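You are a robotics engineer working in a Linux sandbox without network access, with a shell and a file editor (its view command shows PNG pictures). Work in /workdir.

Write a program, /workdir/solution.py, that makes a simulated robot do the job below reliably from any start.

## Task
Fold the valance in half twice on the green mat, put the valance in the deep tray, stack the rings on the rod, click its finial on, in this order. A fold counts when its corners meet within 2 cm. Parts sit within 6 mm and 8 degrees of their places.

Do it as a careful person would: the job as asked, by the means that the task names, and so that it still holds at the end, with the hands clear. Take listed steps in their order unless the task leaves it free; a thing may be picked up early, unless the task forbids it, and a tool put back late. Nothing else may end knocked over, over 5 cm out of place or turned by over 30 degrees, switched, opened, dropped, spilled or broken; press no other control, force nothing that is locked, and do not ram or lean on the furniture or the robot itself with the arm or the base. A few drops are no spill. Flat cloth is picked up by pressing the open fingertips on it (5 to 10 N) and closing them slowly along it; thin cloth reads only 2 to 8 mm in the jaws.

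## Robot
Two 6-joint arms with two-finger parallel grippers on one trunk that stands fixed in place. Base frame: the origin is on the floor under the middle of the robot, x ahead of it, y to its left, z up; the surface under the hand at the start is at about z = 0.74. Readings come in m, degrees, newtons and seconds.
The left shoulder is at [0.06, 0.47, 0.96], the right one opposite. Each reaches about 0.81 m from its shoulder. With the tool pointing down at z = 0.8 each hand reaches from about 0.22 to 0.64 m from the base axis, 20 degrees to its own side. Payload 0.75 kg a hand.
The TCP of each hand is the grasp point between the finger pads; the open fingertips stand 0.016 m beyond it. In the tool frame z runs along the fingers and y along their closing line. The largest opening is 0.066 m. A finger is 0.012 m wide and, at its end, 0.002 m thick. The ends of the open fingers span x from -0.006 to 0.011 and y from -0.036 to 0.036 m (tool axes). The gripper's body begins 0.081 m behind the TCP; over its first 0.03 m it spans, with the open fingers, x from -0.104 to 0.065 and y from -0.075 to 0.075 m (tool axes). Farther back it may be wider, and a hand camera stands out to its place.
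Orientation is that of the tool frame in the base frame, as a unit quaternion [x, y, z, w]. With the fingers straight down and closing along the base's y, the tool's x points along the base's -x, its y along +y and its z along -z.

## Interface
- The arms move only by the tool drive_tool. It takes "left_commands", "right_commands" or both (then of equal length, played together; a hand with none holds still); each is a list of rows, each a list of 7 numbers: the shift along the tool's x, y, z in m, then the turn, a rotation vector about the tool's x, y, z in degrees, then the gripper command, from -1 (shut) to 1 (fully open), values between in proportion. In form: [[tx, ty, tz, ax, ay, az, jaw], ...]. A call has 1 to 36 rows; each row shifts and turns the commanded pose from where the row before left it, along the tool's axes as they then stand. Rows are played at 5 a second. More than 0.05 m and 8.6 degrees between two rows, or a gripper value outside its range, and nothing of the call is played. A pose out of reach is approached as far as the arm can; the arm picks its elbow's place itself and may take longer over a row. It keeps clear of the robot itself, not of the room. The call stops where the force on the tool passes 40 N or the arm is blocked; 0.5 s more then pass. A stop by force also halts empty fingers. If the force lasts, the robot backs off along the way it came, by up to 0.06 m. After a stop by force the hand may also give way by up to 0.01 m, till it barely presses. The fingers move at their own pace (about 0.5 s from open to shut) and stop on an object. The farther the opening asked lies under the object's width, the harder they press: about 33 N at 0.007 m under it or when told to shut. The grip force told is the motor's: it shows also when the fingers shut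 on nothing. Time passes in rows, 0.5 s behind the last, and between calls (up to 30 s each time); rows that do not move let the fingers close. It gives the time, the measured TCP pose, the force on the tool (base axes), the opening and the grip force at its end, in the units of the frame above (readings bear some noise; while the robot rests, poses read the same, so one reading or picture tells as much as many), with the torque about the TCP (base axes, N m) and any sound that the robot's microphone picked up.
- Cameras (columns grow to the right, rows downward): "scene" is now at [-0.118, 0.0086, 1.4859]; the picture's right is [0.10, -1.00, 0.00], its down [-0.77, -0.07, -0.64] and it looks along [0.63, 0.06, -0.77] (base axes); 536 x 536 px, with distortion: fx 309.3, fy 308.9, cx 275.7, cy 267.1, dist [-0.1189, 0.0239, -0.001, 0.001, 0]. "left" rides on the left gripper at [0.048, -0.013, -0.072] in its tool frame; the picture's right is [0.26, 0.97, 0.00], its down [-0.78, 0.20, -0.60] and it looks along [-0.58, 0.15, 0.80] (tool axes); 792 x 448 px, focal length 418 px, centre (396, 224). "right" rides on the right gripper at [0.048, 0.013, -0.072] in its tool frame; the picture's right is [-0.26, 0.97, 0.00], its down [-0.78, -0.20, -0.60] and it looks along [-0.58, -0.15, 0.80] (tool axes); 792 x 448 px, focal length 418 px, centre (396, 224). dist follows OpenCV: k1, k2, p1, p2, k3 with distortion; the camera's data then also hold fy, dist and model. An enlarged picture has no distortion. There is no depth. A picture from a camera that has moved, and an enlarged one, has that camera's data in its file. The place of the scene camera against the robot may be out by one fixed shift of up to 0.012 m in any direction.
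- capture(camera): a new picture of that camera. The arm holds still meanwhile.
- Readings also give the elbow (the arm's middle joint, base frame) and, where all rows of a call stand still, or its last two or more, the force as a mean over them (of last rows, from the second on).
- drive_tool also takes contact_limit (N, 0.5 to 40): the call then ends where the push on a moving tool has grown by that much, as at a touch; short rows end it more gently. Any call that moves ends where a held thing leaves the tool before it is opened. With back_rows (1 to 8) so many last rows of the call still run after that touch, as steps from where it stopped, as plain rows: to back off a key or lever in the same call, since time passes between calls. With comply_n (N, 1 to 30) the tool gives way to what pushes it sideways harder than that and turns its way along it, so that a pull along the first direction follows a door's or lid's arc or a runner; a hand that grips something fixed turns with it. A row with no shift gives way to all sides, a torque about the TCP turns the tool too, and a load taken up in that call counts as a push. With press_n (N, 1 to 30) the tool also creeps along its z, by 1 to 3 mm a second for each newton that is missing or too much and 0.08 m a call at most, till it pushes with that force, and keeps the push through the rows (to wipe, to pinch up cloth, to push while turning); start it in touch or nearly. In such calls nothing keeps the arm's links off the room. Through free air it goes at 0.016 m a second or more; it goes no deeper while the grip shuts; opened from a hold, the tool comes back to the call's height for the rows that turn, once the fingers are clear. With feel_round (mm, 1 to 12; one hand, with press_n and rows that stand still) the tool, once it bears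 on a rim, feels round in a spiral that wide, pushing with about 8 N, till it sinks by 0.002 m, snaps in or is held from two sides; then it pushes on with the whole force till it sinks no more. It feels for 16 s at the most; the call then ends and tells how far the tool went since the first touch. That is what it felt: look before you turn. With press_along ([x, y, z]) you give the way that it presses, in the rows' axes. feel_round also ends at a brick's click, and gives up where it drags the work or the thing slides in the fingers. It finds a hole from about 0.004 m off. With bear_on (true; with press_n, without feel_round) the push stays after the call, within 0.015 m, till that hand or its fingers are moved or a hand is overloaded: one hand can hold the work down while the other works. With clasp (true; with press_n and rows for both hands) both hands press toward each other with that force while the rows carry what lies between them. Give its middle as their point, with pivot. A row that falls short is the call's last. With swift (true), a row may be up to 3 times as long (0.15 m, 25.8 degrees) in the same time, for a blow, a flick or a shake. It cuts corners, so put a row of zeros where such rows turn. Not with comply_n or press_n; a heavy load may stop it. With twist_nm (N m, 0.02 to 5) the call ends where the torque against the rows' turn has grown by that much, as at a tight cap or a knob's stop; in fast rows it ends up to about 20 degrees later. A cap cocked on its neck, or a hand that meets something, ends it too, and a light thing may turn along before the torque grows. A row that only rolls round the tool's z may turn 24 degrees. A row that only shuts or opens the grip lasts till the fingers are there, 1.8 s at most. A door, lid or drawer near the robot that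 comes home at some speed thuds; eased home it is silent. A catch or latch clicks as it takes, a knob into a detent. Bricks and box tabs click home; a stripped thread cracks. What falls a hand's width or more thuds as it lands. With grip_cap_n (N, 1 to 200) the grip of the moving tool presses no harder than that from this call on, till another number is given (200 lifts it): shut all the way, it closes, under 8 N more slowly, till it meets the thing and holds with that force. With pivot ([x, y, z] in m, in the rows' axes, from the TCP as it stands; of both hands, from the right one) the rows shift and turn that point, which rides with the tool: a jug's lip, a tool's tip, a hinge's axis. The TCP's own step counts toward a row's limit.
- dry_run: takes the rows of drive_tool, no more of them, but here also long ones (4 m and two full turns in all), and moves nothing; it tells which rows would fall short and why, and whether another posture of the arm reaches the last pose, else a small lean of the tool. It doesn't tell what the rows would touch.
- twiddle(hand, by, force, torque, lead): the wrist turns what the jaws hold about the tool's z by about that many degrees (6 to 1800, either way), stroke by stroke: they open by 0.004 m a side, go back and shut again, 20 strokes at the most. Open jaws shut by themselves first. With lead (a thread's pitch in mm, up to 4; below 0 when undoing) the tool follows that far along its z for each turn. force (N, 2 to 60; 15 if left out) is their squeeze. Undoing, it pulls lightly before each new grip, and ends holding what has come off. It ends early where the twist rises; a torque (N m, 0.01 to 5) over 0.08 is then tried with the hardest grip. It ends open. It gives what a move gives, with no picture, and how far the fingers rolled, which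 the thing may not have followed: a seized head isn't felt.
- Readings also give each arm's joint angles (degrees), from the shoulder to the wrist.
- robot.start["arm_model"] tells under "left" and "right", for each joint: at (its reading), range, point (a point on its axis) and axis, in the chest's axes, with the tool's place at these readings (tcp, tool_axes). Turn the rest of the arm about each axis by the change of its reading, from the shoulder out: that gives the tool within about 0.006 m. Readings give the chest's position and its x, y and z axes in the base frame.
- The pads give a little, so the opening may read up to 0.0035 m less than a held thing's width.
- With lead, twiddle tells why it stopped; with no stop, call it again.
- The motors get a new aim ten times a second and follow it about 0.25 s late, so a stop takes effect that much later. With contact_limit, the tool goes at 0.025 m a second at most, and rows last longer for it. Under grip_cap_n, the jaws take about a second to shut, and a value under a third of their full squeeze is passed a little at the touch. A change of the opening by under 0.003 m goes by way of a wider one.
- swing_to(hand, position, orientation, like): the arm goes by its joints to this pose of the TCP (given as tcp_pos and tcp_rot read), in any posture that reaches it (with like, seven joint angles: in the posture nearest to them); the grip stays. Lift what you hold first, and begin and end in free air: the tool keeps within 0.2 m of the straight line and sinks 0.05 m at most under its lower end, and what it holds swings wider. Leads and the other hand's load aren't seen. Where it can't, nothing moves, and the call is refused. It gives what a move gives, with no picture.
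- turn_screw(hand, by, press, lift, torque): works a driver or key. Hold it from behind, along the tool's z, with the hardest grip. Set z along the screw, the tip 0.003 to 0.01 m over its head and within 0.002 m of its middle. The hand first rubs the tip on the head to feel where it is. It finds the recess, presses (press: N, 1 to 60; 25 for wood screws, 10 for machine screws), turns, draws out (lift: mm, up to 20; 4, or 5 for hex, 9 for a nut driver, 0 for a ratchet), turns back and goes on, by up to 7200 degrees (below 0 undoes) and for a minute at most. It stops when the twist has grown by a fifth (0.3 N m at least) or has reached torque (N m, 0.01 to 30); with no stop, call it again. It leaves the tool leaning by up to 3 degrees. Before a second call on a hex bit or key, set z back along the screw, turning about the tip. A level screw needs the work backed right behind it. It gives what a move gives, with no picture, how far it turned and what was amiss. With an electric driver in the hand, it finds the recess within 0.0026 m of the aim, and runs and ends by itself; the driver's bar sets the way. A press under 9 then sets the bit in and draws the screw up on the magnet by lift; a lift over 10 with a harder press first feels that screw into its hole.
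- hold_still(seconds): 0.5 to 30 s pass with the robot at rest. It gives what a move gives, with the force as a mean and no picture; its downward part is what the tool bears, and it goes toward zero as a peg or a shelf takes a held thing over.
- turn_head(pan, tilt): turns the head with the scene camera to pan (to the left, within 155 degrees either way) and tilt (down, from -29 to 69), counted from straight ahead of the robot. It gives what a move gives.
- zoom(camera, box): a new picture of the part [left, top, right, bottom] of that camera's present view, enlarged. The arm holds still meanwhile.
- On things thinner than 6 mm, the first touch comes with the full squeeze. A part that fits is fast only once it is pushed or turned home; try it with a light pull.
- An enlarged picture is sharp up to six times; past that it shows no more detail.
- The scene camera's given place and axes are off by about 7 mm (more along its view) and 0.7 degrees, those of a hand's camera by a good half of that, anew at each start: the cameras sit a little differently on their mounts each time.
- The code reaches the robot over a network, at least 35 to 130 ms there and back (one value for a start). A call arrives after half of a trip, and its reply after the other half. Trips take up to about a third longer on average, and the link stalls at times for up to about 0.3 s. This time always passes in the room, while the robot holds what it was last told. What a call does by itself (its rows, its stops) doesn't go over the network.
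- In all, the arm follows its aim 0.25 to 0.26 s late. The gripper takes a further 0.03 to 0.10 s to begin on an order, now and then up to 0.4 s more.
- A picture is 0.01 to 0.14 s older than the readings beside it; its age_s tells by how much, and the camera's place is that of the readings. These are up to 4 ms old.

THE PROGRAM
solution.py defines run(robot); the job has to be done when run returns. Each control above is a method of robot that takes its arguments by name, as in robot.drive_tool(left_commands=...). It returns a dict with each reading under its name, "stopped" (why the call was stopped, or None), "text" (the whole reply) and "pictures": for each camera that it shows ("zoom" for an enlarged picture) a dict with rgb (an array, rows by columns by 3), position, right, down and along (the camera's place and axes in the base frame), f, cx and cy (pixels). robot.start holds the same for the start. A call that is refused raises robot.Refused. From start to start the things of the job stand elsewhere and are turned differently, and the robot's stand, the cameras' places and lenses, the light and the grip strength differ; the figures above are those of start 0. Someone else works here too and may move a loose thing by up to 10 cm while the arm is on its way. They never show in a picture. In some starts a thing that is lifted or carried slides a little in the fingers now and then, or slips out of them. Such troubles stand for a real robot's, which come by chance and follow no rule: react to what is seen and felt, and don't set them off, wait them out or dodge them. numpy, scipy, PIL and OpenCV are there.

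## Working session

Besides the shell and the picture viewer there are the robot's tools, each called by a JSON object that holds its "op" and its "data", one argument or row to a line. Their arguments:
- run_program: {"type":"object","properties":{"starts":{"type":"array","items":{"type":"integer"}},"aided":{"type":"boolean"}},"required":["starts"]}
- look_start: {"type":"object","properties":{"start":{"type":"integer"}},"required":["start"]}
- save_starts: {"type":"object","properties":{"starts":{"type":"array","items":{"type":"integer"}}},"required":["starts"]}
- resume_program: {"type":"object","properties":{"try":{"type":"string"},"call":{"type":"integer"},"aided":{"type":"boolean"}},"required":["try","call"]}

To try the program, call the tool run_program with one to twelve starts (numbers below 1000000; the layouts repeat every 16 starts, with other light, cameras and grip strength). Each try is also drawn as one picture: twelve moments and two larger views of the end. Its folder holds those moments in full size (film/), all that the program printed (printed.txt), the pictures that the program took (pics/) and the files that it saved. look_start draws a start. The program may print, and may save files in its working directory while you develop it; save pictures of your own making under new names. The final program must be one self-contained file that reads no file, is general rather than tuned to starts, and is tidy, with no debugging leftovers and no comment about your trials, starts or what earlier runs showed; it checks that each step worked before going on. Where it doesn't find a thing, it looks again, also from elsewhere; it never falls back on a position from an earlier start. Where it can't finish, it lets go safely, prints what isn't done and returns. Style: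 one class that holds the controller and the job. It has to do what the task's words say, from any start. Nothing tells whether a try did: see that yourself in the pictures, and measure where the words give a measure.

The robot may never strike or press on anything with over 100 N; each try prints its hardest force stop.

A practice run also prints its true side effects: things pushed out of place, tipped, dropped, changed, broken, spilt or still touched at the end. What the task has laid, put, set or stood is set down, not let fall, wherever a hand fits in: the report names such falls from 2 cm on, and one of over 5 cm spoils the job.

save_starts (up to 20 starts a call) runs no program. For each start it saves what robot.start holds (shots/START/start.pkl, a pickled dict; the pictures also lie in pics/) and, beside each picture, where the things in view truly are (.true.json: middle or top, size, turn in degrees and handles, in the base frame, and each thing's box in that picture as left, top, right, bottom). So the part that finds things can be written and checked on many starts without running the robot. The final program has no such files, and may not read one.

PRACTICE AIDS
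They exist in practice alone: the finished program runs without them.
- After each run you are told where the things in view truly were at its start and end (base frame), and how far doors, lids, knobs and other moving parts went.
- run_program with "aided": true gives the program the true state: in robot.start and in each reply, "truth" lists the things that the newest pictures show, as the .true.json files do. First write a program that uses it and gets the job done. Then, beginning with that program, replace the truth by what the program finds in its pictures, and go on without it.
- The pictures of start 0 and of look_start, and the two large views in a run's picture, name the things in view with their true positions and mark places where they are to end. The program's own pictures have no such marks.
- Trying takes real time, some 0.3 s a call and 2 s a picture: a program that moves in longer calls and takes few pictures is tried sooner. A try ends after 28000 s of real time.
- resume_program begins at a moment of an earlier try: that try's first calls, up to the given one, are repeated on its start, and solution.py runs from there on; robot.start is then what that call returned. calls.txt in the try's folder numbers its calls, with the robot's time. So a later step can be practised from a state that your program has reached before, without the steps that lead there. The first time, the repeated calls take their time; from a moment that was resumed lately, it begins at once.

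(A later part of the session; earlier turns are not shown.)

```bash
cd /workdir; cat src/30_arm.py src/40_move.py src/50_look.py
```

```text
    # ------------------------------------------------------------------ arm model

    def reading(self, hand):
        return self.pose(self.state[hand + "_tcp_pos"], Rotation.from_quat(self.state[hand + "_tcp_rot"]).as_matrix())

    def joints(self, hand, tool):
        """Axis of each joint, and a point on it, with the tool at this pose and the elbow up."""
        upper, fore, palm = self.links[hand]
        shoulder, wrist = self.shoulder[hand], tool[:3, 3] - palm * tool[:3, 2]
        span = min(np.linalg.norm(wrist - shoulder), upper + fore - 1e-4)
        out = self.unit(wrist - shoulder)
        hinge = self.unit(np.cross(UP, out))
        foot = (span ** 2 + upper ** 2 - fore ** 2) / (2 * span)
        elbow = shoulder + foot * out + np.sqrt(max(upper ** 2 - foot ** 2, 0)) * np.cross(out, hinge)
        forearm = self.unit(wrist - elbow)
        return [(UP, shoulder), (hinge, shoulder), (hinge, elbow), (forearm, wrist),
                (self.unit(np.cross(forearm, tool[:3, 2])), wrist), (tool[:3, 2], wrist)]

    def arm_error(self, hand, joints, errors):
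        """The motion that takes the tool from where it is read to where it is."""
        shoulder, elbow = joints[0][1], joints[2][1]
        tilt = self.turn([*errors[9:11], 0])
        motion = self.pose(shoulder - tilt @ shoulder + errors[6:9], tilt)
        stretch = {2: errors[11] * self.unit(elbow - shoulder), 3: errors[12] * joints[3][0]}
        for index, (axis, point) in enumerate(joints):
            turn = self.turn(axis * errors[index])
            motion = motion @ self.pose(point - turn @ point + stretch.get(index, 0), turn)
        return motion

    def true_pose(self, hand, read):
        return self.arm_error(hand, self.joints(hand, read), self.errors[hand]) @ read @ self.pose(TIP)

    def command_for(self, hand, pose):
        tool = read = pose @ self.pose(-TIP)
        for _ in range(4):
            read = np.linalg.inv(self.arm_error(hand, self.joints(hand, read), self.errors[hand])) @ tool
        return read

    def where(self, hand):
        return self.true_pose(hand, self.reading(hand))

    def mounted(self, mount, errors):
        """The hand camera's true pose in the tool frame, from the one that is told."""
        return self.pose(mount[:3, 3] + errors[13:16], self.turn(errors[16:19]) @ mount[:3, :3])

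    def fit_arm(self, hand):
        """Joint offsets, link lengths and camera mount that explain all that the hand camera has seen."""
        usual = np.repeat([0.03, 0.06, 0.008, 0.005, 0.001, 0.005, 0.007], [3, 3, 3, 2, 2, 3, 3])

        def misses(errors):
            parts = [errors / usual]
            for read, joints, mount, seen in self.sightings[hand]:
                camera = self.arm_error(hand, joints, errors) @ read @ self.mounted(mount, errors)
                parts += [(camera[:3, 3] - seen[:3, 3]) / 0.0004,
                          cv2.Rodrigues(camera[:3, :3] @ seen[:3, :3].T)[0].ravel() / 0.0015]
            if hand in self.tip_pixels:
                view, pixels = self.tip_pixels[hand]
                camera = dict(view, pose=self.mounted(view["mount"], errors))
                parts.append((self.project(camera, self.tip_corners(hand)) - pixels).ravel() / 2)
            return np.concatenate(parts)

        wanted = self.command_for(hand, self.goal[hand])
        self.errors[hand] = least_squares(misses, self.errors[hand], x_scale=usual, loss="soft_l1", f_scale=2,
                                          max_nfev=15).x
        self.goal[hand] = self.true_pose(hand, wanted)

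    @staticmethod
    def tip_corners(hand):
        """The four inner corners of the open fingertips in the tool frame."""
        side = (MAX_GAP / 2 + 0.0006) * (1 if hand == "left" else -1)
        return TIP + [(0.0048, -side, 0), (-0.0048, -side, 0), (0.0048, side, 0), (-0.0048, side, 0)]

    def find_tips(self, hand, views):
        """Find the open fingertips: what stays dark in views of different backgrounds."""
        rgb = np.array([cv2.GaussianBlur(view["rgb"], (0, 0), 0.7) for view in views], np.float32)
        green = np.sort(rgb[..., 1] - 0.5 * rgb[..., 0], axis=0)[-2]
        dark = green < 0.55 * np.median(green[:60])
        flip = 1 if hand == "left" else -1
        expected = self.project(dict(views[0], pose=self.mounted(views[0]["mount"], self.errors[hand])),
                                self.tip_corners(hand))
        rows, columns = np.nonzero(ndimage.binary_opening(dark))
        points, pixels = np.c_[columns, rows], []
        for near, way in zip(expected, ((1, -1), (1, 0.25), (-0.3, -1), (-1, -0.15))):
            close = points[np.abs(points - near).max(axis=1) < 55]
            if not len(close):
                return
            score = close @ (way[0] * flip, way[1])
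            pixels.append(close[score > score.max() - 0.7].mean(axis=0))
        if np.abs(pixels - expected).max() < 45:
            self.tip_pixels[hand] = ({key: views[0][key] for key in ("f", "cx", "cy", "mount")}, np.array(pixels))

    # ------------------------------------------------------------------ moving

    def joint_change(self, joints, start, end):
        """The small turns of the joints that take the tool from start to end."""
        columns = [np.r_[np.cross(axis, start[:3, 3] - point), axis] for axis, point in joints]
        motion = np.r_[end[:3, 3] - start[:3, 3], self.turn_of(end[:3, :3] @ start[:3, :3].T)]
        return np.linalg.lstsq(np.transpose(columns), motion, rcond=3e-3)[0]

    @staticmethod
    def slack(joints):
        """How far each joint rests from its command after turning forward, and after turning back."""
        weight = joints[5][1] + 0.1 * joints[5][0]
        arm, forearm = (np.linalg.norm((weight - joints[index][1])[:2]) for index in (1, 2))
        sag = [0, min(2.8 * arm - 0.24, 1.2), np.clip(7.7 * forearm - 1.5, 0.4, 1.4), 0, 0, 0.05]
        friction = [np.interp(arm, (0.35, 0.6), (0.35, 0.15)), min(0.1 + 1.3 * arm, 0.78), 0.5, 0.2, 0.18, 0.35]
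        return np.radians(np.subtract(sag, friction)), np.radians(np.add(sag, friction))

    def commands(self, hand, poses, insist):
        """Commands that lead the poses by as much as the joints will stay behind."""
        last, command, commands = self.reading(hand), self.command[hand], []
        lag = self.joint_change(self.joints(hand, last), command, last)
        for pose in poses:
            if pose is not None:
                wanted = self.command_for(hand, pose)
                joints = self.joints(hand, wanted)
                low, high = self.slack(joints)
                if insist:
                    low, high = np.minimum(low, lag), np.maximum(high, lag)
                lag = np.clip(lag - 8 * self.joint_change(joints, last, wanted), low, high)
                led = self.arm_error(hand, joints, np.r_[-lag, np.zeros(13)]) @ wanted
                length, angle = self.apart(command, led)
                last, command = wanted, self.between(command, led, 1 / max(1, length / 0.049, angle / 8.4))
            commands.append(command)
        return commands

    def row(self, start, end, gap):
        shift = start[:3, :3].T @ (end[:3, 3] - start[:3, 3])
        turn = np.degrees(self.turn_of(start[:3, :3].T @ end[:3, :3]))
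        return [float(value) for value in (*shift, *turn, np.clip(2 * gap / MAX_GAP - 1, -1, 1))]

    def play(self, steps, insist=False, **options):
        """Play one call of (pose, gap) steps for each hand named; no pose holds still.  True if it ran to its end."""
        rows, ends = {}, {}
        for hand, own in steps.items():
            poses, gaps = zip(*own)
            commands = [self.command[hand]] + self.commands(hand, poses, insist)
            rows[hand + "_commands"] = [self.row(*step) for step in zip(commands, commands[1:], gaps)]
            ends[hand] = commands[-1]
        self.state = self.robot.drive_tool(**rows, **options)
        whole = not self.state["stopped"] and "out of reach" not in self.state["text"]
        for hand, own in steps.items():
            self.gap[hand] = own[-1][1]
            if whole and "press_n" not in options:
                self.command[hand] = ends[hand]
                self.goal[hand] = ([self.goal[hand]] + [pose for pose, _ in own if pose is not None])[-1]
            else:
                self.command[hand], self.goal[hand] = self.reading(hand), self.where(hand)
                self.adrift.add(hand)
        return whole

    def move(self, paths, speed=0.2, gap=None, rest=0, **options):
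        """Take the hands together through their lists of poses, the jaws going to gap on the way."""
        poses = {hand: [self.goal[hand]] + (path if isinstance(path, list) else [path]) for hand, path in paths.items()}
        steps = {hand: [] for hand in paths}
        for leg in range(len(next(iter(poses.values()))) - 1):
            length, angle = np.max([self.apart(*own[leg:leg + 2]) for own in poses.values()], axis=0)
            count = int(np.ceil(max(1, angle / 7.5, 5 * length / speed) - 1e-3))
            for hand, own in poses.items():
                steps[hand] += [(self.between(own[leg], own[leg + 1], (index + 1) / count),
                                 self.gap[hand] if gap is None else gap) for index in range(count)]
        steps = {hand: own + own[-1:] * rest for hand, own in steps.items()}
        for first in range(0, len(next(iter(steps.values()))), 36):
            if not self.play({hand: own[first:first + 36] for hand, own in steps.items()}, **options):
                return False
        return True

    def settle(self, hands, within=0.001, tries=3):
        """Take out what the joints' friction has left between the hands and their goals."""
        for _ in range(tries):
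            off = [hand for hand in hands if self.apart(self.where(hand), self.goal[hand])[0] > within]
            if not off:
                break
            self.play({hand: [(self.goal[hand], self.gap[hand])] for hand in off}, insist=True)

    def grip(self, hands, gap, rows=1, **options):
        """Bring the jaws to this gap, evenly over so many rows."""
        return self.play({hand: [(None, own) for own in np.linspace(self.gap[hand], gap, rows + 1)[1:]]
                          for hand in hands}, **options)

    def anchor(self, hand):
        """After a stop the robot's command isn't known exactly; in free air, set it anew."""
        if hand in self.adrift:
            command = self.command_for(hand, self.goal[hand])
            self.state = self.robot.swing_to(hand=hand, position=command[:3, 3].tolist(),
                                             orientation=Rotation.from_matrix(command[:3, :3]).as_quat().tolist(),
                                             like=list(map(float, self.state[hand + "_joint angles"])))
            self.command[hand] = command
            self.adrift.remove(hand)

    # ------------------------------------------------------------------ looking

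    def hand_view(self, hand, learn=True):
        """A picture of a hand's camera with its true pose; the grid in it improves the arm's model."""
        picture = self.robot.capture(camera=hand)["pictures"][hand]
        read, told = self.reading(hand), self.camera_pose(picture)
        mount, joints = np.linalg.inv(read) @ told, self.joints(hand, read)
        guess = self.arm_error(hand, joints, self.errors[hand]) @ read @ self.mounted(mount, self.errors[hand])
        view = dict(picture, rgb=self.balanced(hand, picture["rgb"]), mount=mount, pose=guess)
        seen = self.fit_grid([view], guess, rough=len(self.sightings[hand]) < 2)
        if seen is not None:
            view["pose"] = seen
            if learn:
                self.sightings[hand].append((read, joints, mount, seen))
                self.fit_arm(hand)
        return view

    def scene_view(self, centre, size):
        """An enlarged picture of the scene camera that is about size wide at centre."""
        head = self.head
        local = (centre - head["pose"][:3, 3]) @ head["pose"][:3, :3]
        lens = np.array([[head["f"], 0, head["cx"]], [0, head.get("fy", head["f"]), head["cy"]], [0, 0, 1]])
        middle = cv2.projectPoints(local[None], np.zeros(3), np.zeros(3), lens, head.get("dist"))[0].ravel()
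        limits = np.array(head["rgb"].shape[1::-1])
        half = np.clip(size / 2 * head["f"] / local[2], limits.min() / 12, limits.min() / 2)
        middle = np.clip(middle, half, limits - half)
        box = [int(round(value)) for value in (*(middle - half), *(middle + half))]
        picture = self.robot.zoom(camera="scene", box=box)["pictures"]["zoom"]
        return dict(picture, rgb=self.balanced("scene", picture["rgb"]), pose=self.camera_pose(picture) @ self.scene_error)

    def top_view(self, view, centre, size, height=0.0, pixel=0.001):
        """The view redrawn from above, and the place on the mat of each of its pixels."""
        steps = (np.arange(round(size / pixel)) + 0.5) * pixel - size / 2
        places = np.stack(np.meshgrid(centre[0] - steps, centre[1] - steps, indexing="ij"), axis=-1)
        pixels = self.project(view, np.dstack([places, np.full(places.shape[:2], MAT_Z + height)])).astype(np.float32)
        return cv2.remap(view["rgb"], pixels[..., 0], pixels[..., 1], cv2.INTER_LINEAR), places

    def rest_pose(self, hand):
        side = 1 if hand == "left" else -1
        return self.downward(self.at((0.24, 0.44 * side), 0.3), -15 * side)

    def calibrate(self):
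        """Show each hand camera the mat from several poses, then set the scene camera right."""
        self.head = dict(self.robot.start["pictures"]["scene"])
        self.head["pose"] = self.camera_pose(self.head)
        views = {hand: [] for hand in HANDS}
        for hand in HANDS:
            self.anchor(hand)
        for x, y, height, yaw, lean in ((0.34, 0.18, 0.19, 10, 0), (0.56, 0.17, 0.15, -25, 25), (0.56, 0.3, 0.16, -70, 0),
                                        (0.42, 0.4, 0.15, -110, 0), (0.3, 0.3, 0.15, -45, -12)):
            self.move({hand: self.downward(self.at((x, y * side), height), yaw * side, lean)
                       for hand, side in zip(HANDS, (1, -1))}, gap=MAX_GAP, rest=1)
            for hand in HANDS:
                views[hand].append(self.hand_view(hand))
        for hand in HANDS:
            self.find_tips(hand, views[hand])
            self.fit_arm(hand)
        self.move({hand: self.rest_pose(hand) for hand in HANDS})
        views = [self.scene_view(self.at(centre, 0), 0.5) for centre in ((0.5, 0.3), (0.55, -0.15))]
        seen = self.fit_grid(views, views[0]["pose"], rough=False)
        self.scene_error = np.linalg.inv(views[0]["pose"]) @ seen
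```

```bash
cd /workdir; cat src/53_locate.py src/55_find.py src/60_cloth.py
```

```text
    # ------------------------------------------------------------------ finding solid things

    @staticmethod
    def lathe(profile, angles=range(0, 360, 10)):
        """Points of a (radius, height) profile turned about the vertical."""
        return np.array([(radius * np.cos(angle), radius * np.sin(angle), height)
                         for radius, height in profile for angle in np.radians(angles)])

    def shape(self, kind):
        """A thing as convex parts, with the origin under its middle."""
        arc = np.radians(np.arange(-90, 270, 30))
        if kind == "ring":
            section = np.c_[RING_RADIUS - 0.0038 + 0.0038 * np.cos(arc), RING_HEIGHT / 2 * (1 + np.sin(arc))]
            return [self.lathe(section, (start, start + 15)) for start in range(0, 360, 15)]
        if kind == "rod":
            stack = [(RING_RADIUS, BASE_HEIGHT), (RING_RADIUS, BASE_HEIGHT + (self.stacked - 0.3) * RING_HEIGHT)]
            return [self.lathe(profile) for profile in (
                [(BASE_RADIUS, 0), (BASE_RADIUS, BASE_HEIGHT - 0.001)], stack,
                [(SHAFT_RADIUS, 0), (SHAFT_RADIUS, SHAFT_TOP - 0.005), (0.0085, SHAFT_TOP)], [(0.004, 0), (0.004, PEG_TOP)])]
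        if kind == "finial":
            arc = np.radians(np.arange(-45, 91, 15))
            return [self.lathe(BALL_RADIUS * np.c_[np.cos(arc), np.sin(arc)] + (0, BALL_MIDDLE))]
        size = DEEP_TRAY if kind == "deep tray" else RING_TRAY
        return [size * [(x, y, z) for x in (-0.5, 0.5) for y in (-0.5, 0.5) for z in (0, 1)]]

    def likeness(self, kind, rgb):
        """How much each pixel looks like the thing, from -1 to 1; the dark fingers and the picture's margin say nothing."""
        red, green, blue = self.colours(rgb)
        if kind == "ring":
            likeness = (red - 2 * green - 0.65) / 0.35
        elif kind == "finial":
            likeness = (blue - 0.35) / 0.45
        elif kind == "rod":
            likeness = (np.hypot(red - green, blue - green) - 0.35) / 0.2
        else:
            likeness = (np.minimum(red - green, red - blue) - 0.28) / 0.15
        hidden = cv2.dilate((np.maximum(red, green) < -0.75).astype(np.uint8), self.disc(2))
        return np.clip(likeness, -1, 1) * (1 - hidden), 1.0 - hidden.astype(np.float32)

    def stencil(self, view, parts, foot, level, pixel):
        """A filter for the outline that the parts, standing at foot, show in a top view drawn at this level."""
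        eye, outlines = view["pose"][:3, 3], []
        for part in parts:
            rays = part + foot - eye
            outlines.append((foot - eye - rays * (MAT_Z + level - eye[2]) / rays[:, 2:])[:, 1::-1] / pixel)
        half = int(np.abs(np.vstack(outlines)).max()) + 8
        inside = np.zeros((3 * (2 * half + 1),) * 2, np.uint8)
        for outline in outlines:
            cv2.fillConvexPoly(inside, cv2.convexHull(np.int32(np.round(16 * (3 * (outline + half) + 1)))), 1, shift=4)
        depth = (cv2.distanceTransform(inside, cv2.DIST_L2, 5) - cv2.distanceTransform(1 - inside, cv2.DIST_L2, 5)) / 3
        return cv2.resize(depth * np.exp(-depth ** 2 / 8), (2 * half + 1,) * 2, interpolation=cv2.INTER_AREA)

    def locate(self, view, kind, near, search, floor=0.0, yaws=(0.0,), pixel=0.0005):
        """The places within search of near where the view shows such a thing, as (score, place, yaw), best first."""
        parts = self.shape(kind)
        level = floor + parts[0][:, 2].mean()
        stencils = [self.stencil(view, [part @ self.turn(np.radians(yaw) * UP).T for part in parts],
                                 self.at(near, floor), level, pixel) for yaw in yaws]
        steps, most = int(search / pixel) + 1, max(map(len, stencils))
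        rgb, _ = self.top_view(view, near, (most + 2 * steps) * pixel, level, pixel)
        likeness, seen = self.likeness(kind, rgb)
        scores = []
        for stencil in stencils:
            stencil = np.pad(stencil, (most - len(stencil)) // 2)
            weight = cv2.matchTemplate(seen, np.abs(stencil), cv2.TM_CCORR)
            scores.append(cv2.matchTemplate(likeness, stencil, cv2.TM_CCORR) / np.maximum(weight, 0.35 * np.abs(stencil).sum()))
        best, found = np.max(scores, axis=0), []
        peaks = (best == ndimage.maximum_filter(best, int(0.05 / pixel))) & (best > 0.2)
        for row, column in np.argwhere(peaks[1:-1, 1:-1]) + 1:
            index = np.argmax([score[row, column] for score in scores])
            lines = scores[index][row - 1:row + 2, column], scores[index][row, column - 1:column + 2]
            fine = [(a - c) / min(2 * (a - 2 * b + c), -1e-6) for a, b, c in lines]
            place = near[:2] - pixel * (np.array([row, column]) - steps + np.clip(fine, -1, 1))
            found.append((best[row, column], place, yaws[index]))
        return sorted(found, key=lambda item: -item[0])
    # ------------------------------------------------------------------ finding things

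    @staticmethod
    def disc(radius):
        return cv2.getStructuringElement(cv2.MORPH_ELLIPSE, (2 * int(radius) + 1,) * 2)

    def cloth_mask(self, rgb):
        """The valance in a top view: blue checks and the pale ones next to them."""
        red, green, blue = np.exp(self.colours(rgb))
        checks = ndimage.binary_opening((blue > 1.22 * red) & (blue > 1.22 * green), iterations=2)
        mask = (green ** 2 < 0.8 * red * blue) & (blue > 0.68 * red) & ((blue > 0.7) | (blue > 1.3 * red))
        mask &= ndimage.distance_transform_edt(~checks) < 24
        labels, count = ndimage.label(ndimage.binary_opening(ndimage.binary_fill_holes(mask)))
        if not count or checks.sum() < 300:
            return None
        return labels == 1 + np.argmax(ndimage.sum(checks, labels, np.arange(count) + 1))

    def see_cloth(self, centre, size):
        """The valance's outline on the mat, counterclockwise, and the top view that shows it."""
        for centre, size in ((centre, size), ((0.48, 0.0), 1.0)):
            rgb, places = self.top_view(self.scene_view(self.at(centre, 0), size), centre, size, 0.003)
            mask = self.cloth_mask(rgb)
            if mask is not None and not (mask[[0, -1]].any() or mask[:, [0, -1]].any()):
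                break
        if mask is None:
            raise Failed("the valance is not in view")
        contour = max(cv2.findContours(mask.astype(np.uint8), cv2.RETR_EXTERNAL, cv2.CHAIN_APPROX_NONE)[0], key=len)
        return {"outline": places[contour[:, 0, 1], contour[:, 0, 0]], "rgb": rgb, "mask": mask, "places": places}

    def extreme(self, outline, direction):
        """The tip of an outline in this direction."""
        score = outline @ self.unit(direction)
        return outline[score > score.max() - 0.0015].mean(axis=0) + 0.0015 * self.unit(direction)

    # ------------------------------------------------------------------ handling cloth

    def wrist_span(self, hand, pose):
        return np.linalg.norm(pose[:3, 3] - (self.links[hand][2] + TIP[2]) * pose[:3, 2] - self.shoulder[hand])

    def reachable(self, hand, pose, axis=None):
        """The pose, leaning about a level axis by as much as the arm needs to reach it."""
        if axis is None:
            axis = self.unit(np.cross(pose[:3, 3] - self.shoulder[hand], UP))
        for lean in np.radians(np.arange(0, 60, 1)):
            leaning = self.pose(pose[:3, 3], self.turn(lean * axis) @ pose[:3, :3])
            if self.wrist_span(hand, leaning) <= REACH:
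                break
        return leaning

    def across(self, hand, point, closing, lean=0.0):
        """A pose at the point whose fingers close along this direction, leaning outward as needed."""
        ahead = self.left_of(closing)
        ahead = ahead * np.sign(ahead @ (point - self.shoulder[hand])[:2])
        pose = self.downward(point, np.degrees(np.arctan2(ahead[1], ahead[0])), lean)
        return self.reachable(hand, pose, -pose[:3, 1])

    def shut(self, poses, gap, rows):
        """Move the hands evenly to the poses while the jaws go to gap."""
        parts = np.linspace(0, 1, rows + 1)[1:]
        return self.play({hand: [(self.between(self.goal[hand], pose, part), self.gap[hand] + part * (gap - self.gap[hand]))
                                 for part in parts] for hand, pose in poses.items()})

    def pinch(self, holds, floor=0.0, lean=0.0):
        """Pleat up the cloth at each hand's (point on an edge, inward direction); the inner finger stays put."""
        down, shut = {}, {}
        for hand, (edge, inward) in holds.items():
            pose = self.across(hand, self.at(edge + (PLEAT - PINCH_GAP / 2) * inward, floor), inward, lean)
            down[hand] = self.shifted(pose, (0.005 * np.linalg.norm(pose[:2, 2]) - PRESS) * UP)
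            shut[hand] = self.shifted(down[hand], np.r_[PINCH_GAP / 2 * inward, 0])
        self.move({hand: [self.shifted(pose, height * UP) for height in (0.09, 0.03)] for hand, pose in down.items()},
                  gap=PINCH_GAP)
        self.move(down, speed=0.05)
        if not self.shut(shut, 0.0, 7):
            self.shut(shut, 0.0, 3)

    def let_go(self, outward):
        """Open the outer fingers away from the inner ones, so that the pleats unfold outward, and rise."""
        self.shut({hand: self.shifted(self.goal[hand], np.r_[PINCH_GAP / 2 * way, 0]) for hand, way in outward.items()},
                  PINCH_GAP, 4)
        self.move({hand: self.shifted(self.goal[hand], np.r_[0.01 * way, 0.08]) for hand, way in outward.items()},
                  speed=0.12)
```

```bash
cd /workdir; cat dev.py
```

```text
# ---- development harness
import pickle, time, os
np.set_printoptions(precision=1, suppress=True, linewidth=200)
class Spy:
    def __init__(s, r, n=0): s.r=r; s.n=n; s.start=r.start; s.Refused=r.Refused; s.last=r.start
    def __getattr__(s, k):
        f=getattr(s.r,k)
        def g(**kw):
            s.n+=1; s.last=f(**kw); return s.last
        return g
class Dev(Job):
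    verbose=True
    def play(self, steps, **o):
        t0=time.time()
        ok=super().play(steps, **o)
        if self.verbose or not ok:
            for h in steps:
                w=self.where(h); g=self.goal[h]
                print(f"#{self.robot.n} t={self.state['t']:.0f} ({time.time()-t0:.0f}s) {h[0]} n={len(steps[h])} at",(w[:3,3]-[0,0,MAT_Z])*1000,'err',(w-g)[:3,3]*1000,np.degrees(self.turn_of(w[:3,:3]@g[:3,:3].T)),'F',self.state[h+'_contact_force'],f"gap {self.state[h+'_finger_gap']*1000:.1f} {self.state[h+'_grasp_force']}",o or '',self.state['stopped'] or '')
        extra=[l for l in self.state['text'].split('\n') if not l.startswith(('t:','left_','right_','chest','head pan','left joints allow','right joints allow','stops so far','stopped in'))]
        if extra: print('    TEXT',extra)
        if 'out of reach' in self.state['text']: raise Failed('reach')
        return ok
    def checkpoint(self,name):
        d={k:v for k,v in self.__dict__.items() if k not in('robot',)}
        d['_n']=self.robot.n
        pickle.dump(d,open(f'ck_{name}.pkl','wb')); print('CHECKPOINT',name,'call',self.robot.n)
    @classmethod
    def restore(cls,robot,path):
        d=pickle.load(open(path,'rb')); j=cls.__new__(cls); j.robot=Spy(robot,d.pop('_n')); j.__dict__.update(d); return j
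    def truth(self,name='valance'):
        return [t for t in self.robot.last.get('truth',[]) if t['name']==name]
    def off(self):
        return np.r_[(self.phase-[0.002,0.0275]+0.025)%0.05-0.025,0]
    def tc(self,label=''):
        t=self.truth()
        if not t: return None
        c=np.array(t[0]['own_corners'])+self.off()
        print('TRUTH',label,((c-[0,0,MAT_Z])*1000).round().astype(int).tolist(),'top',t[0]['top_z'],'open',t[0].get('lies_open'),{k:v for k,v in t[0].items() if k not in('name','centre','corners','top_z','own_corners','lies_open','box')} or '')
        return c
    def snap(self,name,centre=(0.45,0.05),size=0.7,hands=()):
        self.shots=getattr(self,'shots',0)+1
        if size:
            v=self.scene_view(self.at(centre,0),size); cv2.imwrite(f's{self.shots:02d}_{name}.png',v['rgb'][...,::-1]); pickle.dump(v,open(f's{self.shots:02d}_{name}.pkl','wb'))
            c=self.tc(name)
        for h in hands:
            v=self.hand_view(h,learn=False); cv2.imwrite(f's{self.shots:02d}_{name}_{h[0]}.png',v['rgb'][...,::-1]); pickle.dump(v,open(f's{self.shots:02d}_{name}_{h[0]}.pkl','wb'))
        return c if size else None
    def report(self):
        for h in HANDS:
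            e=self.errors[h]; print(h,len(self.sightings[h]),h in self.tip_pixels,np.degrees(e[:6]),e[6:9]*1e3,np.degrees(e[9:11]),e[11:13]*1e3,e[13:16]*1e3,np.degrees(e[16:]))
        print('phase',self.phase*1000,'scene',self.head['pose'][:3,:3]@self.scene_error[:3,3]*1000,np.degrees(self.turn_of(self.scene_error[:3,:3])))
    def pair(self,x,h,w,lean=20,tilt=0,y=0.0,turn=0):
        d=np.array([-np.sin(np.radians(turn)),np.cos(np.radians(turn))])
        return {hd:self.downward(self.at(np.array([x,y])+s*w/2*d,h),turn-90*s,lean,tilt*s) for hd,s in zip(HANDS,(1,-1))}
    def tour(self,*pp,**o):
        return self.move({h:[p[h] for p in pp] for h in pp[0]},**o)
    def ptest(self,name,V,lift=0.1,back=0.03,hrel=0.006,pics=True):
        # V[hand]=(a,b,phi,opening,depth)
        c=self.tc('before'); P={}; K={'left':3,'right':0}
        u=self.unit(c[3][:2]-c[0][:2]); f=np.array([u[1],-u[0]]); y0=np.degrees(np.arctan2(f[1],f[0]))
        for h,(a,b,phi,g,d) in V.items():
            s=1 if h=='left' else -1
            P[h]=(c[K[h]][:2]+a*f-s*b*u,y0+s*(phi if phi<70 else phi-180))
        at=lambda z,x=0:{h:self.downward(self.at(p+x*f,z[h] if isinstance(z,dict) else z),yaw) for h,(p,yaw) in P.items()}
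        v=self.verbose; self.verbose=False
        self.tour(at(0.06)); self.play({h:[(at(0.02)[h],V[h][3])]*2 for h in V})
        self.move(at({h:-V[h][4] for h in V}),speed=0.05)
        def rel(l):
            c=np.array(self.truth()[0]['own_corners'])+self.off()
            for h in V:
                w=self.where(h)[:3,3]; d=c[K[h]]-w; s=1 if h=='left' else -1
                print(f"{name} {h[0]} {l:6s} corner-tip",np.array([d[:2]@f,-s*d[:2]@u,d[2]])*1000,'tip h',round((w[2]-MAT_Z)*1000,1),'Fz',self.state[h+'_contact_force'][2],f"gap {self.state[h+'_finger_gap']*1000:.1f}",self.state[h+'_grasp_force'])
        self.robot.capture(camera='scene'); rel('down')
        if not self.grip(list(V),0.0,6): self.grip(list(V),0.0,2)
        self.move(at(lift,back),speed=0.1)
        self.snap(name,(0.4,0),0,V); self.robot.capture(camera='scene'); rel('lifted')
        self.tour(at(0.04,0.005),at(hrel),speed=0.1)
        self.grip(list(V),0.03,3); w={h:self.where(h)[:3,3] for h in V}
        self.move(at(0.12),speed=0.15)
        self.robot.capture(camera='scene'); c=np.array(self.truth()[0]['own_corners'])+self.off()
        for h in V:
            d=c[K[h]]-w[h]; s=1 if h=='left' else -1; print(f"{name} {h[0]} landed corner-tip",np.array([d[:2]@f,-s*d[:2]@u,c[K[h]][2]-MAT_Z])*1000)
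        self.verbose=v
    def ends(self,mid,heading,h,span,roll=0):
        f=np.array([np.cos(np.radians(heading)),np.sin(np.radians(heading))]); out={}
        for hd,s in zip(HANDS,(1,-1)):
            R=self.turn(np.radians(heading)*UP)@self.held[hd]
            inward=self.unit(f-s*self.left_of(f)); R=self.turn(np.radians(roll)*np.cross(np.r_[inward,0],UP))@R
            out[hd]=self.reachable(hd,self.pose(self.at(np.array(mid)+s*span/2*self.left_of(f),h),R))
        return out
    def take(self,heading):
        self.held={h:self.turn(-np.radians(heading)*UP)@self.goal[h][:3,:3] for h in HANDS}
        return np.linalg.norm((self.goal['left']-self.goal['right'])[:2,3])
    def rel(self,label,pairs):
        self.robot.capture(camera='scene'); c=np.array(self.truth()[0]['own_corners'])+self.off()
        print(label,[(h[0],k,((c[k]-self.where(h)[:3,3])*1000).round().tolist()) for h,k in pairs])
    def landed(self,label,pairs,f):
        c=np.array(self.truth()[0]['own_corners'])+self.off(); u=self.left_of(f)
        print(label,'top-bottom (along, inward, up)',[(np.array([(c[a]-c[b])[:2]@f,-s*(c[a]-c[b])[:2]@u,(c[a]-c[b])[2]])*1000).round().tolist() for (a,b),s in zip(pairs,(1,-1))])
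    def bar(self,mid,heading,h,span,roll=0):
        f=np.array([np.cos(np.radians(heading)),np.sin(np.radians(heading))]); out={}
        for hd,s in zip(HANDS,(1,-1)):
            R=self.turn(np.radians(roll)*np.r_[self.left_of(f),0])@self.turn(np.radians(heading)*UP)@self.held[hd]
            out[hd]=self.reachable(hd,self.pose(self.at(np.array(mid)+s*span/2*self.left_of(f),h),R))
        return out
    def pleat(self,holds,gap=0.04,z=-0.002,lean=0,cap=8):
        P={h:self.across(h,self.at(p,z[h] if isinstance(z,dict) else z),c,lean) for h,(p,c) in holds.items()}
        self.move({h:[self.shifted(p,k*UP) for k in (0.09,0.03)] for h,p in P.items()},gap=gap)
        self.move(P,speed=0.05); self.st('down',holds)
        if not self.grip(list(P),0.003,6,grip_cap_n=200): self.grip(list(P),0.003,2)
        self.grip(list(P),0.0,3,grip_cap_n=cap); self.st('shut',holds)
    def st(self,l,hands=HANDS):
        print(l,f"#{self.robot.n} t={self.state['t']:.0f}",[(h[0],((self.where(h)[:3,3]-[0,0,MAT_Z])*1000).round().tolist(),self.state[h+'_contact_force'][2],round(self.state[h+'_finger_gap']*1000,1),self.state[h+'_grasp_force']) for h in hands])
    def along(self,o,corner,way,dist,inset):
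        i=np.linalg.norm(o-corner,axis=1).argmin(); o=np.roll(o,-i,axis=0)
        if way<0: o=np.roll(o[::-1],1,axis=0)
        o=ndimage.gaussian_filter1d(o[:len(o)//2],8,axis=0,mode='nearest'); o[0]=corner
        s=np.r_[0,np.cumsum(np.linalg.norm(np.diff(o,axis=0),axis=1))]
        P=lambda d:np.array([np.interp(d,s,o[:,k]) for k in (0,1)])
        t=self.unit(P(dist+0.03)-P(dist-0.03))
        return P(dist)+way*inset*self.left_of(t),t
    def pleat2(self,P,gap=0.04,cap=8):
        self.move({h:[self.shifted(p,k*UP) for k in (0.09,0.03)] for h,p in P.items()},gap=gap)
        self.move(P,speed=0.05); self.st('down',P)
        if not self.grip(list(P),0.003,6,grip_cap_n=200): self.grip(list(P),0.003,2)
        self.grip(list(P),0.0,3,grip_cap_n=cap); self.st('shut',P)
    def spread(self):
        c=np.array(self.truth()[0]['own_corners']); print('SPREAD',[round(np.linalg.norm(c[a]-c[b])*1000) for a,b in((0,1),(2,3),(0,2),(0,3),(1,2),(1,3))])
    def straddle(self,holds,gap=0.042,tilt=5,z=-0.002,lean=0,cap=8,rows=7):
        # holds: hand -> (edge, inward, depth)
        def at(h,g):
            edge,inward,depth=holds[h]
            P=self.across(h,self.at(edge+(depth-gap/2)*inward,0),inward,lean)
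            R=self.turn(np.radians(tilt)*np.cross(np.r_[inward,0],UP))@P[:3,:3]
            ax=R[:,1]*np.sign(R[:2,1]@inward)
            return self.pose(self.at(edge+(depth-g)*inward,z+0.005*np.linalg.norm(P[:2,2]))+g/2*ax,R)
        self.move({h:[self.shifted(at(h,gap),k*UP) for k in (0.09,0.03)] for h in holds},gap=gap)
        self.move({h:at(h,gap) for h in holds},speed=0.05); self.st('down',holds)
        self.grip(list(holds),gap,1,grip_cap_n=200)
        if not self.shut({h:at(h,0.004) for h in holds},0.004,rows): self.shut({h:at(h,0.004) for h in holds},0.004,2)
        self.grip(list(holds),0.0,3,grip_cap_n=cap); self.st('shut',holds)
    def scoop(self,holds,gap=0.046,dz=0.005,z=0.0005,lean=0,cap=12,most=30,rows=8):
        def at(h,g):
            edge,inward,depth=holds[h]
            P=self.across(h,self.at(edge+(depth-gap/2)*inward,0),inward,lean)
            tilt=min(np.radians(most),np.arcsin(min(1,dz/g)))
            R=self.turn(tilt*np.cross(np.r_[inward,0],UP))@P[:3,:3]
            ax=R[:,1]*np.sign(R[:2,1]@inward)
            return self.pose(self.at(edge+(depth-g*np.cos(tilt))*inward,z+0.005*np.linalg.norm(P[:2,2]))+g/2*ax,R)
        self.move({h:[self.shifted(at(h,gap),k*UP) for k in (0.09,0.03)] for h in holds},gap=gap,grip_cap_n=200)
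        self.move({h:at(h,gap) for h in holds},speed=0.05); self.st('down',holds)
        G=gap*(0.005/gap)**(np.arange(1,rows+1)/rows)
        if not self.play({h:[(at(h,g),g) for g in G] for h in holds}): self.play({h:[(at(h,0.005),0.005)]*2 for h in holds})
        self.grip(list(holds),0.0,3,grip_cap_n=cap); self.st('shut',holds)
    def scoop2(self,holds,gap=0.046,dz=0.005,z=0.0005,cap=12,most=30,rows=8):
        # holds: hand -> (edge, inward, depth, yaw)
        def at(h,g):
            edge,inward,depth,yaw=holds[h]
            tilt=min(np.radians(most),np.arcsin(min(1,dz/g)))
            P=self.downward(self.at(edge+(depth-gap/2)*inward,0),yaw)
            ax=P[:3,1]*np.sign(np.cross(P[:3,3]-self.shoulder[h],UP)@P[:3,1])
            P=self.reachable(h,P,ax)
            R=self.turn(tilt*np.cross(np.r_[inward,0],UP))@P[:3,:3]
            ax=R[:,1]*np.sign(R[:2,1]@inward)
            return self.pose(self.at(edge+(depth-g*np.cos(tilt))*inward,z+0.005*np.linalg.norm(P[:2,2]))+g/2*ax,R)
        self.move({h:[self.shifted(at(h,gap),k*UP) for k in (0.09,0.03)] for h in holds},gap=gap,grip_cap_n=200)
        self.move({h:at(h,gap) for h in holds},speed=0.05); self.st('down',holds)
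        G=gap*(0.005/gap)**(np.arange(1,rows+1)/rows)
        if not self.play({h:[(at(h,g),g) for g in G] for h in holds}): self.play({h:[(at(h,0.005),0.005)]*2 for h in holds})
        self.grip(list(holds),0.0,3,grip_cap_n=cap); self.st('shut',holds)
    def scoop3(self,holds,depth=0.02,out=0.006,tilt=23,z=0.0,cap=12,rows=7,travel=1.0,end=0.006):
        # holds: hand -> (edge, inward, yaw)
        t=np.radians(tilt); gap=(depth+out)/np.cos(t)
        def at(h,g):
            edge,inward,yaw=holds[h]
            R=self.turn(t*np.cross(np.r_[inward,0],UP))@self.downward((0,0,0),yaw)[:3,:3]
            ax=R[:,1]*np.sign(R[:2,1]@inward)
            P=self.pose(self.at(edge+(-out+travel*(gap-g)*np.cos(t))*inward,z+0.002*np.sin(t))+g/2*ax,R)
            return P if h=='left' else self.reachable(h,P,ax*np.sign(np.cross(P[:3,3]-self.shoulder[h],UP)@ax))
        self.move({h:[self.shifted(at(h,gap),k*UP) for k in (0.09,0.04)] for h in holds},gap=gap,grip_cap_n=200)
        self.move({h:at(h,gap) for h in holds},speed=0.05); self.st('down',holds); self.snap('down',(0,0),0,holds)
        G=np.linspace(gap,end,rows+1)[1:]
        if not self.play({h:[(at(h,g),g) for g in G] for h in holds}): self.play({h:[(at(h,end),end)]*2 for h in holds})
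        self.grip(list(holds),0.0,3,grip_cap_n=cap); self.st('shut',holds); print([at(h,end)[:3,3]*1000-[0,0,740] for h in holds])
```

```bash
cd /workdir; for f in e15 e16 e21 e27 e28 e29; do echo "== $f"; cat $f.py; done; cat sheet.py; cat t_loc.py; cat t_cl.py
```

```text
== e15
def run(robot):
    j=Dev.restore(robot,'/workdir/runs/007_start0/ck_cal.pkl'); j.verbose=False
    C,B=np.array([0.423,0.083]),np.array([0.329,-0.189])
    e,f=np.array([0.92,0.39]),np.array([-0.24,0.97])
    j.pleat({'left':(C+[0.032,-0.028],np.array([1.0,0])),'right':(B+0.028*e+0.024*f,f)},gap=0.036,z={'left':0.002,'right':-0.002})
    j.held={'left':j.downward((0,0,0),-90)[:3,:3],'right':j.downward((0,0,0),90)[:3,:3]}
    print(j.goal['right'])
    j.move({h:j.shifted(j.goal[h],0.08*UP) for h in HANDS},speed=0.12); j.st('lift')
    y=0.035; span=0.285
    j.tour(j.bar((0.40,y),-30,0.25,0.26),j.bar((0.30,y),0,0.48,0.275))
    j.tour(j.bar((0.215,y),0,0.50,span),speed=0.1,rest=5); j.st('hang'); j.snap('hang',(0.35,0.03),0.9)
    j.checkpoint('hang')
    j.tour(j.bar((0.235,y),0,0.46,span),j.bar((0.33,y),0,0.385,span),j.bar((0.55,y),0,0.17,span),j.bar((0.66,y),0,0.06,span),j.bar((0.70,y),0,0.02,span),speed=0.15)
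    j.st('laid'); j.snap('laid',(0.48,0.03),0.7); print(j.goal['left'],j.state['left_joint angles'],j.state['right_joint angles'])
    j.grip(HANDS,0.024,2)
    j.move({h:j.shifted(j.goal[h],[0.01,0,0.06]) for h in HANDS},speed=0.12)
    j.tour(j.bar((0.6,y),0,0.15,span),{h:j.rest_pose(h) for h in HANDS})
    j.snap('flat',(0.48,0.03),0.65)
    j.checkpoint('flat')
== e16
def run(robot):
    j=Dev.restore(robot,'/workdir/runs/020_start0/ck_flat.pkl'); j.verbose=False
    k=j.see_cloth((0.5,0.04),0.65); o=k['outline']
    A,D=j.extreme(o,(-1,-1)),j.extreme(o,(-1,1)); print(A*1000,D*1000)
    H={'left':j.along(o,D,-1,0.2385,0.016),'right':j.along(o,A,1,0.2385,0.016)}; print([np.r_[v]*1000 for v in H.values()])
    j.pleat(H,gap=0.04)
    u=j.unit(H['left'][0]-H['right'][0]); hd=np.degrees(np.arctan2(-u[0],u[1]))
    span=j.take(hd)+0.004; y=0.035
    j.tour(j.bar((0.5,y),0,0.10,span),j.bar((0.45,y),0,0.27,span),speed=0.15)
    j.st('lift'); j.snap('lift',(0.55,0.03),0.8,HANDS)
    j.tour(j.bar((0.225,y),0,0.25,span),speed=0.15,rest=4)
    j.tour(j.bar((0.24,y),0,0.225,span),j.bar((0.35,y),0,0.14,span),j.bar((0.45,y),0,0.045,span),j.bar((0.48,y),0,0.012,span),speed=0.12)
    j.grip(HANDS,0.024,2)
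    j.tour(j.bar((0.515,y),0,0.02,span),j.bar((0.515,y),0,0.1,span),speed=0.1)
    j.move({h:j.rest_pose(h) for h in HANDS})
    j.snap('done',(0.42,0.03),0.5); j.landed('done',((3,2),(0,1)),np.array([1.,0]))
    j.checkpoint('fold1')
== e21
def run(robot):
    j=Dev.restore(robot,'/workdir/runs/021_start0/ck_fold1.pkl'); j.verbose=False
    n,f=np.array([0.2485,0.0303]),np.array([0.4916,0.035]); d=j.unit(f-n)
    hd=np.degrees(np.arctan2(*d[::-1]))
    R=lambda s,z:j.downward(j.at(n+s*d,z),hd+180)
    L=j.downward(j.at(f-0.018*d,-0.002),hd); L=j.reachable('left',L,-L[:3,1])
    j.move({'left':j.downward(j.at((0.45,0.2),0.15),0),'right':[j.downward(j.at((0.3,-0.1),0.15),120)][0]})
    j.move({'right':[R(0.03,0.08),R(0.03,0.03)]},gap=0.04); j.move({'right':R(0.03,0.001)},speed=0.05); j.st('on')
    j.move({'right':R(0.062,0.001)},speed=0.03); j.st('dragged')
    j.move({'right':[R(0.062,0.025),R(0.015,0.03)]},speed=0.1)
    pass
    j.pleat2({'left':L,'right':R(0.015,-0.002)},gap=0.04)
    j.snap('shut',(0,0),0,HANDS)
    if min(j.state[h+"_finger_gap"] for h in HANDS)<0.0005: return
    span=j.take(hd-90)+0.002; m=(j.goal['left']+j.goal['right'])[:2,3]/2; print(span)
    j.tour(j.bar(m,hd-90,0.10,span),j.bar(m,-90,0.20,span),speed=0.12)
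    j.st('lift'); j.snap('lift',(0.45,0.03),0.7,HANDS)
    x=m[0]+0.0
    j.tour(j.bar((x,0.13),-90,0.185,span),speed=0.12,rest=4); j.st('hang')
    j.checkpoint('hang')
    j.tour(j.bar((x,0.118),-90,0.16,span),j.bar((x,0.04),-90,0.10,span),j.bar((x,-0.02),-90,0.045,span),j.bar((x,-0.05),-90,0.014,span),speed=0.1)
    j.st('laid'); j.snap('laid',(0.4,0.03),0.5)
    j.grip(HANDS,0.028,2)
    j.tour(j.bar((x,-0.08),-90,0.025,span),j.bar((x,-0.08),-90,0.1,span),speed=0.1)
    j.move({'left':j.downward(j.at((0.45,0.25),0.15),0),'right':j.downward(j.at((0.3,-0.15),0.15),120)})
    j.move({h:j.rest_pose(h) for h in HANDS})
    j.snap('done',(0.4,0.03),0.4); j.spread()
    j.checkpoint('fold2')
== e27
def run(robot):
    j=Dev.restore(robot,'/workdir/runs/028_start0/ck_hang.pkl'); j.verbose=False
    span=0.2121; x=0.369; y0=0.018
    j.tour(j.bar((x,y0+0.192),-90,0.185,span),speed=0.12,rest=4); j.st('hang'); j.snap('hang',(0.45,0.15),0.6)
    j.tour(*[j.bar((x,y0+a),-90,h,span) for a,h in((0.18,0.16),(0.102,0.10),(0.042,0.045),(0.012,0.014))],speed=0.1)
    j.grip(HANDS,0.028,2)
    j.tour(j.bar((x,y0-0.018),-90,0.025,span),j.bar((x,y0-0.018),-90,0.1,span),speed=0.1)
    T=np.array([0.425,-0.344]); u=np.array([np.sin(np.radians(12)),np.cos(np.radians(12))])
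    P=lambda p,h,yaw=-12:j.downward(j.at(p,h),yaw)
    j.move({'left':j.downward(j.at((0.45,0.3),0.2),0),'right':j.downward(j.at((0.3,-0.15),0.15),90)})
    w=T+0.1175*u
    j.move({'right':[P(w,0.12),P(w,0.05)]},gap=0.024)
    j.move({'right':P(w,0.016)},speed=0.08)
    j.grip(['right'],0.0,3,grip_cap_n=200)
    j.move({'right':P((0.372,y0-0.035),0.016,0)},speed=0.1,rest=2)
    j.grip(['right'],0.02,2)
    j.move({'right':[P((0.372,y0-0.035),0.1,0),P((0.4,-0.25),0.15,0)]},speed=0.15)
    j.snap('done',(0.38,0.0),0.5); j.spread(); print(j.truth('order tray'))
    k=j.see_cloth((0.38,0.1),0.4); o=k['outline']
    for xx in (0.275,0.32,0.37,0.42,0.475): print(xx,o[np.abs(o[:,0]-xx)<0.001][:,1].min())
    print(o.min(0),o.max(0))
    j.checkpoint('fold2')
== e28
def run(robot):
    j=Dev.restore(robot,'/workdir/runs/034_start0/ck_fold2.pkl'); j.verbose=False
    y=np.array([0,1.])
    j.move({'left':j.downward(j.at((0.3,0.15),0.15),-120),'right':j.downward(j.at((0.45,-0.1),0.15),0)})
    j.scoop3({'left':(np.array([0.275,0.020]),y,180),'right':(np.array([0.473,0.018]),y,0)},tilt=16,depth=0.019,out=0.005)
    j.snap('shut',(0,0),0,HANDS)
    def bar(yy,h,tilt=0):
        return {hd:j.reachable(hd,j.downward(j.at((x,yy),h),yaw),np.array([-1.,0,0]) if hd=='left' else None) for hd,x,yaw in (('left',0.274,180),('right',0.474,0))}
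    j.tour(bar(0.04,0.08),bar(0.10,0.18),bar(0.08,0.23),bar(-0.02,0.23),speed=0.12); j.st('high'); j.snap('high',(0.45,0.0),0.6)
    a=-0.02
    j.tour(bar(a,0.19),speed=0.1,rest=3); j.st('hang'); j.snap('hang',(0.45,0.0),0.6,HANDS)
    j.tour(bar(a-0.012,0.165),bar(a-0.09,0.105),bar(a-0.15,0.05),bar(a-0.18,0.019),speed=0.1); j.st('laid')
    j.grip(HANDS,0.024,2)
    j.tour(bar(a-0.195,0.04),bar(a-0.195,0.1),speed=0.1)
    j.move({'left':j.downward(j.at((0.3,0.15),0.15),-120),'right':j.downward(j.at((0.45,-0.4),0.15),0)})
    j.snap('done',(0.38,-0.13),0.4); j.spread()
== e29
def run(robot):
    j=Dev(Spy(robot)); j.verbose=False
    j.calibrate(); j.report(); j.checkpoint('cal')
    D={'off':j.off(),'truth':{}}
    def keep():
        for t in j.robot.last.get('truth',[]): D['truth'][(t['name'],tuple(t.get('centre',t.get('top'))))]=t
    for n,c,s in (('all',(0.48,0.0),1.1),('cloth',(0.46,0.05),0.65),('tray',(0.43,-0.33),0.55),('rings',(0.44,0.43),0.55)):
        D[n]=j.scene_view(j.at(c,0),s); keep()
    rod=np.array([t for k,t in D['truth'].items() if k[0]=='curtain ring rod'][0]['centre'])+j.off()
    D['rod']=j.scene_view(j.at(rod,0.04),0.2)
    j.move({'left':j.downward(j.at((0.36,0.42),0.22),0)},rest=1); D['h1']=j.hand_view('left'); keep()
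    j.move({'left':j.downward(j.at(rod[:2]-[0.07,0],0.12),0)},rest=1); D['h2']=j.hand_view('left'); keep()
    pickle.dump(D,open('D.pkl','wb'))
import sys,glob,cv2,numpy as np,os
run=sorted(glob.glob(f'/workdir/runs/{sys.argv[1]}*'))[-1]; pat=sys.argv[2] if len(sys.argv)>2 else 's*.png'; H=int(sys.argv[3]) if len(sys.argv)>3 else 400
fs=sorted(sum((glob.glob(run+'/'+p) for p in pat.split(',')),[])); rows=[[]]; W=1900
for f in fs:
    im=cv2.imread(f); k=H/im.shape[0]*(1 if im.shape[1]<1.3*im.shape[0] else 0.8); im=cv2.resize(im,None,fx=k,fy=k,interpolation=cv2.INTER_AREA if k<1 else cv2.INTER_CUBIC)
    im=cv2.copyMakeBorder(im,0,max(0,H-im.shape[0]),0,2,0)[:H]
    cv2.putText(im,os.path.basename(f)[:-4],(4,16),0,0.55,(0,255,255),2)
    if sum(x.shape[1] for x in rows[-1])+im.shape[1]>W: rows.append([])
    rows[-1].append(im)
rows=[np.hstack(r) for r in rows]; W=max(r.shape[1] for r in rows)
cv2.imwrite('/workdir/v/t.png',np.vstack([cv2.copyMakeBorder(r,0,0,0,W-r.shape[1],0) for r in rows])); print(run,len(fs))
import pickle,cv2,numpy as np,subprocess,time
subprocess.run('cat src/[0-8]*.py > base.py',shell=True)
from base import *
np.set_printoptions(precision=1,suppress=True,linewidth=220)
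for s in (1,2,4,5,6,7,10,12,13,15):
    D=pickle.load(open(f'runs/037_start{s}/D.pkl','rb')); j=Job.__new__(Job); j.gains={}; j.stacked=0
    for k in ('rings','all','cloth','tray','rod'): D[k]['rgb']=j.balanced('scene',D[k]['rgb'])
    for k in ('h1','h2'): D[k]['rgb']=j.balanced('left',D[k]['rgb'])
    T=lambda n:[(np.array(t['centre'])+D['off'],t) for k,t in D['truth'].items() if k[0]==n]
    print('---',s,(1/j.gains['scene']*MAT_RGB),(1/j.gains['left']*MAT_RGB))
    t0=time.time()
    for kind,name,k,c in (('deep tray','deep tray','tray',(0.43,-0.33)),('ring tray','curtain ring tray','rings',(0.36,0.36))):
        f=j.locate(D[k],kind,np.array(c),0.15,yaws=np.arange(-90,90,3),pixel=0.003); g=j.locate(D[k],kind,f[0][1],0.01,yaws=f[0][2]+np.arange(-3,3.1,0.5),pixel=0.001)[0]
        p,t=T(name)[0]; print(kind,[round(float(x[0]),2) for x in f[:3]],round(g[0],2),(g[1]-p[:2])*1000,g[2]-t['yaw']-90,end=' | ')
    print(round(time.time()-t0,1))
    for kind,name in (('ring','curtain ring'),('rod','curtain ring rod'),('finial','ball finial')):
        f=j.locate(D['rings'],kind,np.array([0.46,0.43]),0.26,0.002,pixel=0.001); tr=T(name)
        print(' ',kind,[(round(float(x[0]),2),int(min(np.linalg.norm(x[1]-p[:2]) for p,_ in tr)*1000)) for x in f[:len(tr)+2]],end=' hand: ')
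        for k in ('h1','h2'):
            for p,t in tr:
                px=j.project(D[k],p)
                if not (30<px[0]<760 and 20<px[1]<430): continue
                g=j.locate(D[k],kind,p[:2]+[0.002,-0.001],0.012,t['foot_top_z'][0]-MAT_Z)
                print((round(float(g[0][0]),2),((g[0][1]-p[:2])*1000).round(1).tolist()) if g else None,end='')
        print()
import sys,glob,pickle,cv2,numpy as np,subprocess
subprocess.run('cat src/[0-8]*.py > base.py',shell=True)
from base import *
j=Job.__new__(Job); ims=[]
for f,c,s in (('007_start0/s01_start',(0.45,0.05),0.7),('020_start0/s04_flat',(0.48,0.03),0.7),('014_start0/s07_laid',(0.45,0.03),0.7),('012_start0/s11_done',(0.42,0.03),0.5)):
    v=pickle.load(open(f'runs/{f}.pkl','rb')); j.scene_view=lambda a,b:v
    k=j.see_cloth(c,s); o=k['outline']
    print(f,[(j.extreme(o,d)*1000).round().astype(int).tolist() for d in ((-1,-1),(-1,1),(1,1),(1,-1))], cv2.contourArea(o.astype(np.float32),True))
    im=k['rgb'].copy(); im[k['mask']^ndimage.binary_erosion(k['mask'])]=(255,0,0); ims.append(cv2.resize(im,(700,700)))
cv2.imwrite('v/t.png',np.hstack(ims[:2])[...,::-1])
```

View /workdir/start0/pics/000_scene.png

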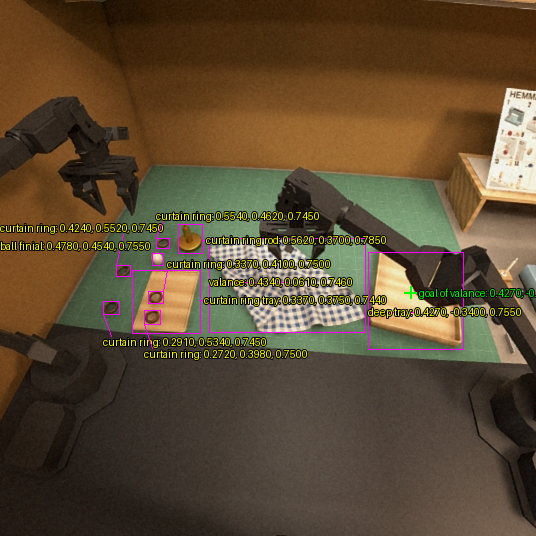

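```bash
cd /workdir; cat shots/0/*scene*.true.json | python3 -c "
import sys,json
d=json.load(sys.stdin)
for t in (d if isinstance(d,list) else d.get('things',d)): print(t)
"; ls shots/0 runs | head -80; nproc
```

```text
runs:
002_start0
003_start0
003_start9
004_start0
005_start0
006_start21
006_start38
007_start0
008_start0
009_start0
010_start0
011_start0
012_start0
013_start0
014_start0
015_start0
016_start0
017_start0
018_start0
019_start0
020_start0
021_start0
022_start0
023_start0
024_start0
025_start0
026_start0
027_start0
028_start0
029_start0
030_start0
031_start0
032_start0
033_start0
034_start0
035_start0
036_start0
037_start1
037_start10
037_start12
037_start13
037_start15
037_start2
037_start4
037_start5
037_start6
037_start7

shots/0:
pics
start.pkl
2cat: 'shots/0/*scene*.true.json': No such file or directory
Traceback (most recent call last):
  File "<string>", line 3, in <module>
    d=json.load(sys.stdin)
json.decoder.JSONDecodeError: Expecting value: line 1 column 1 (char 0)
```

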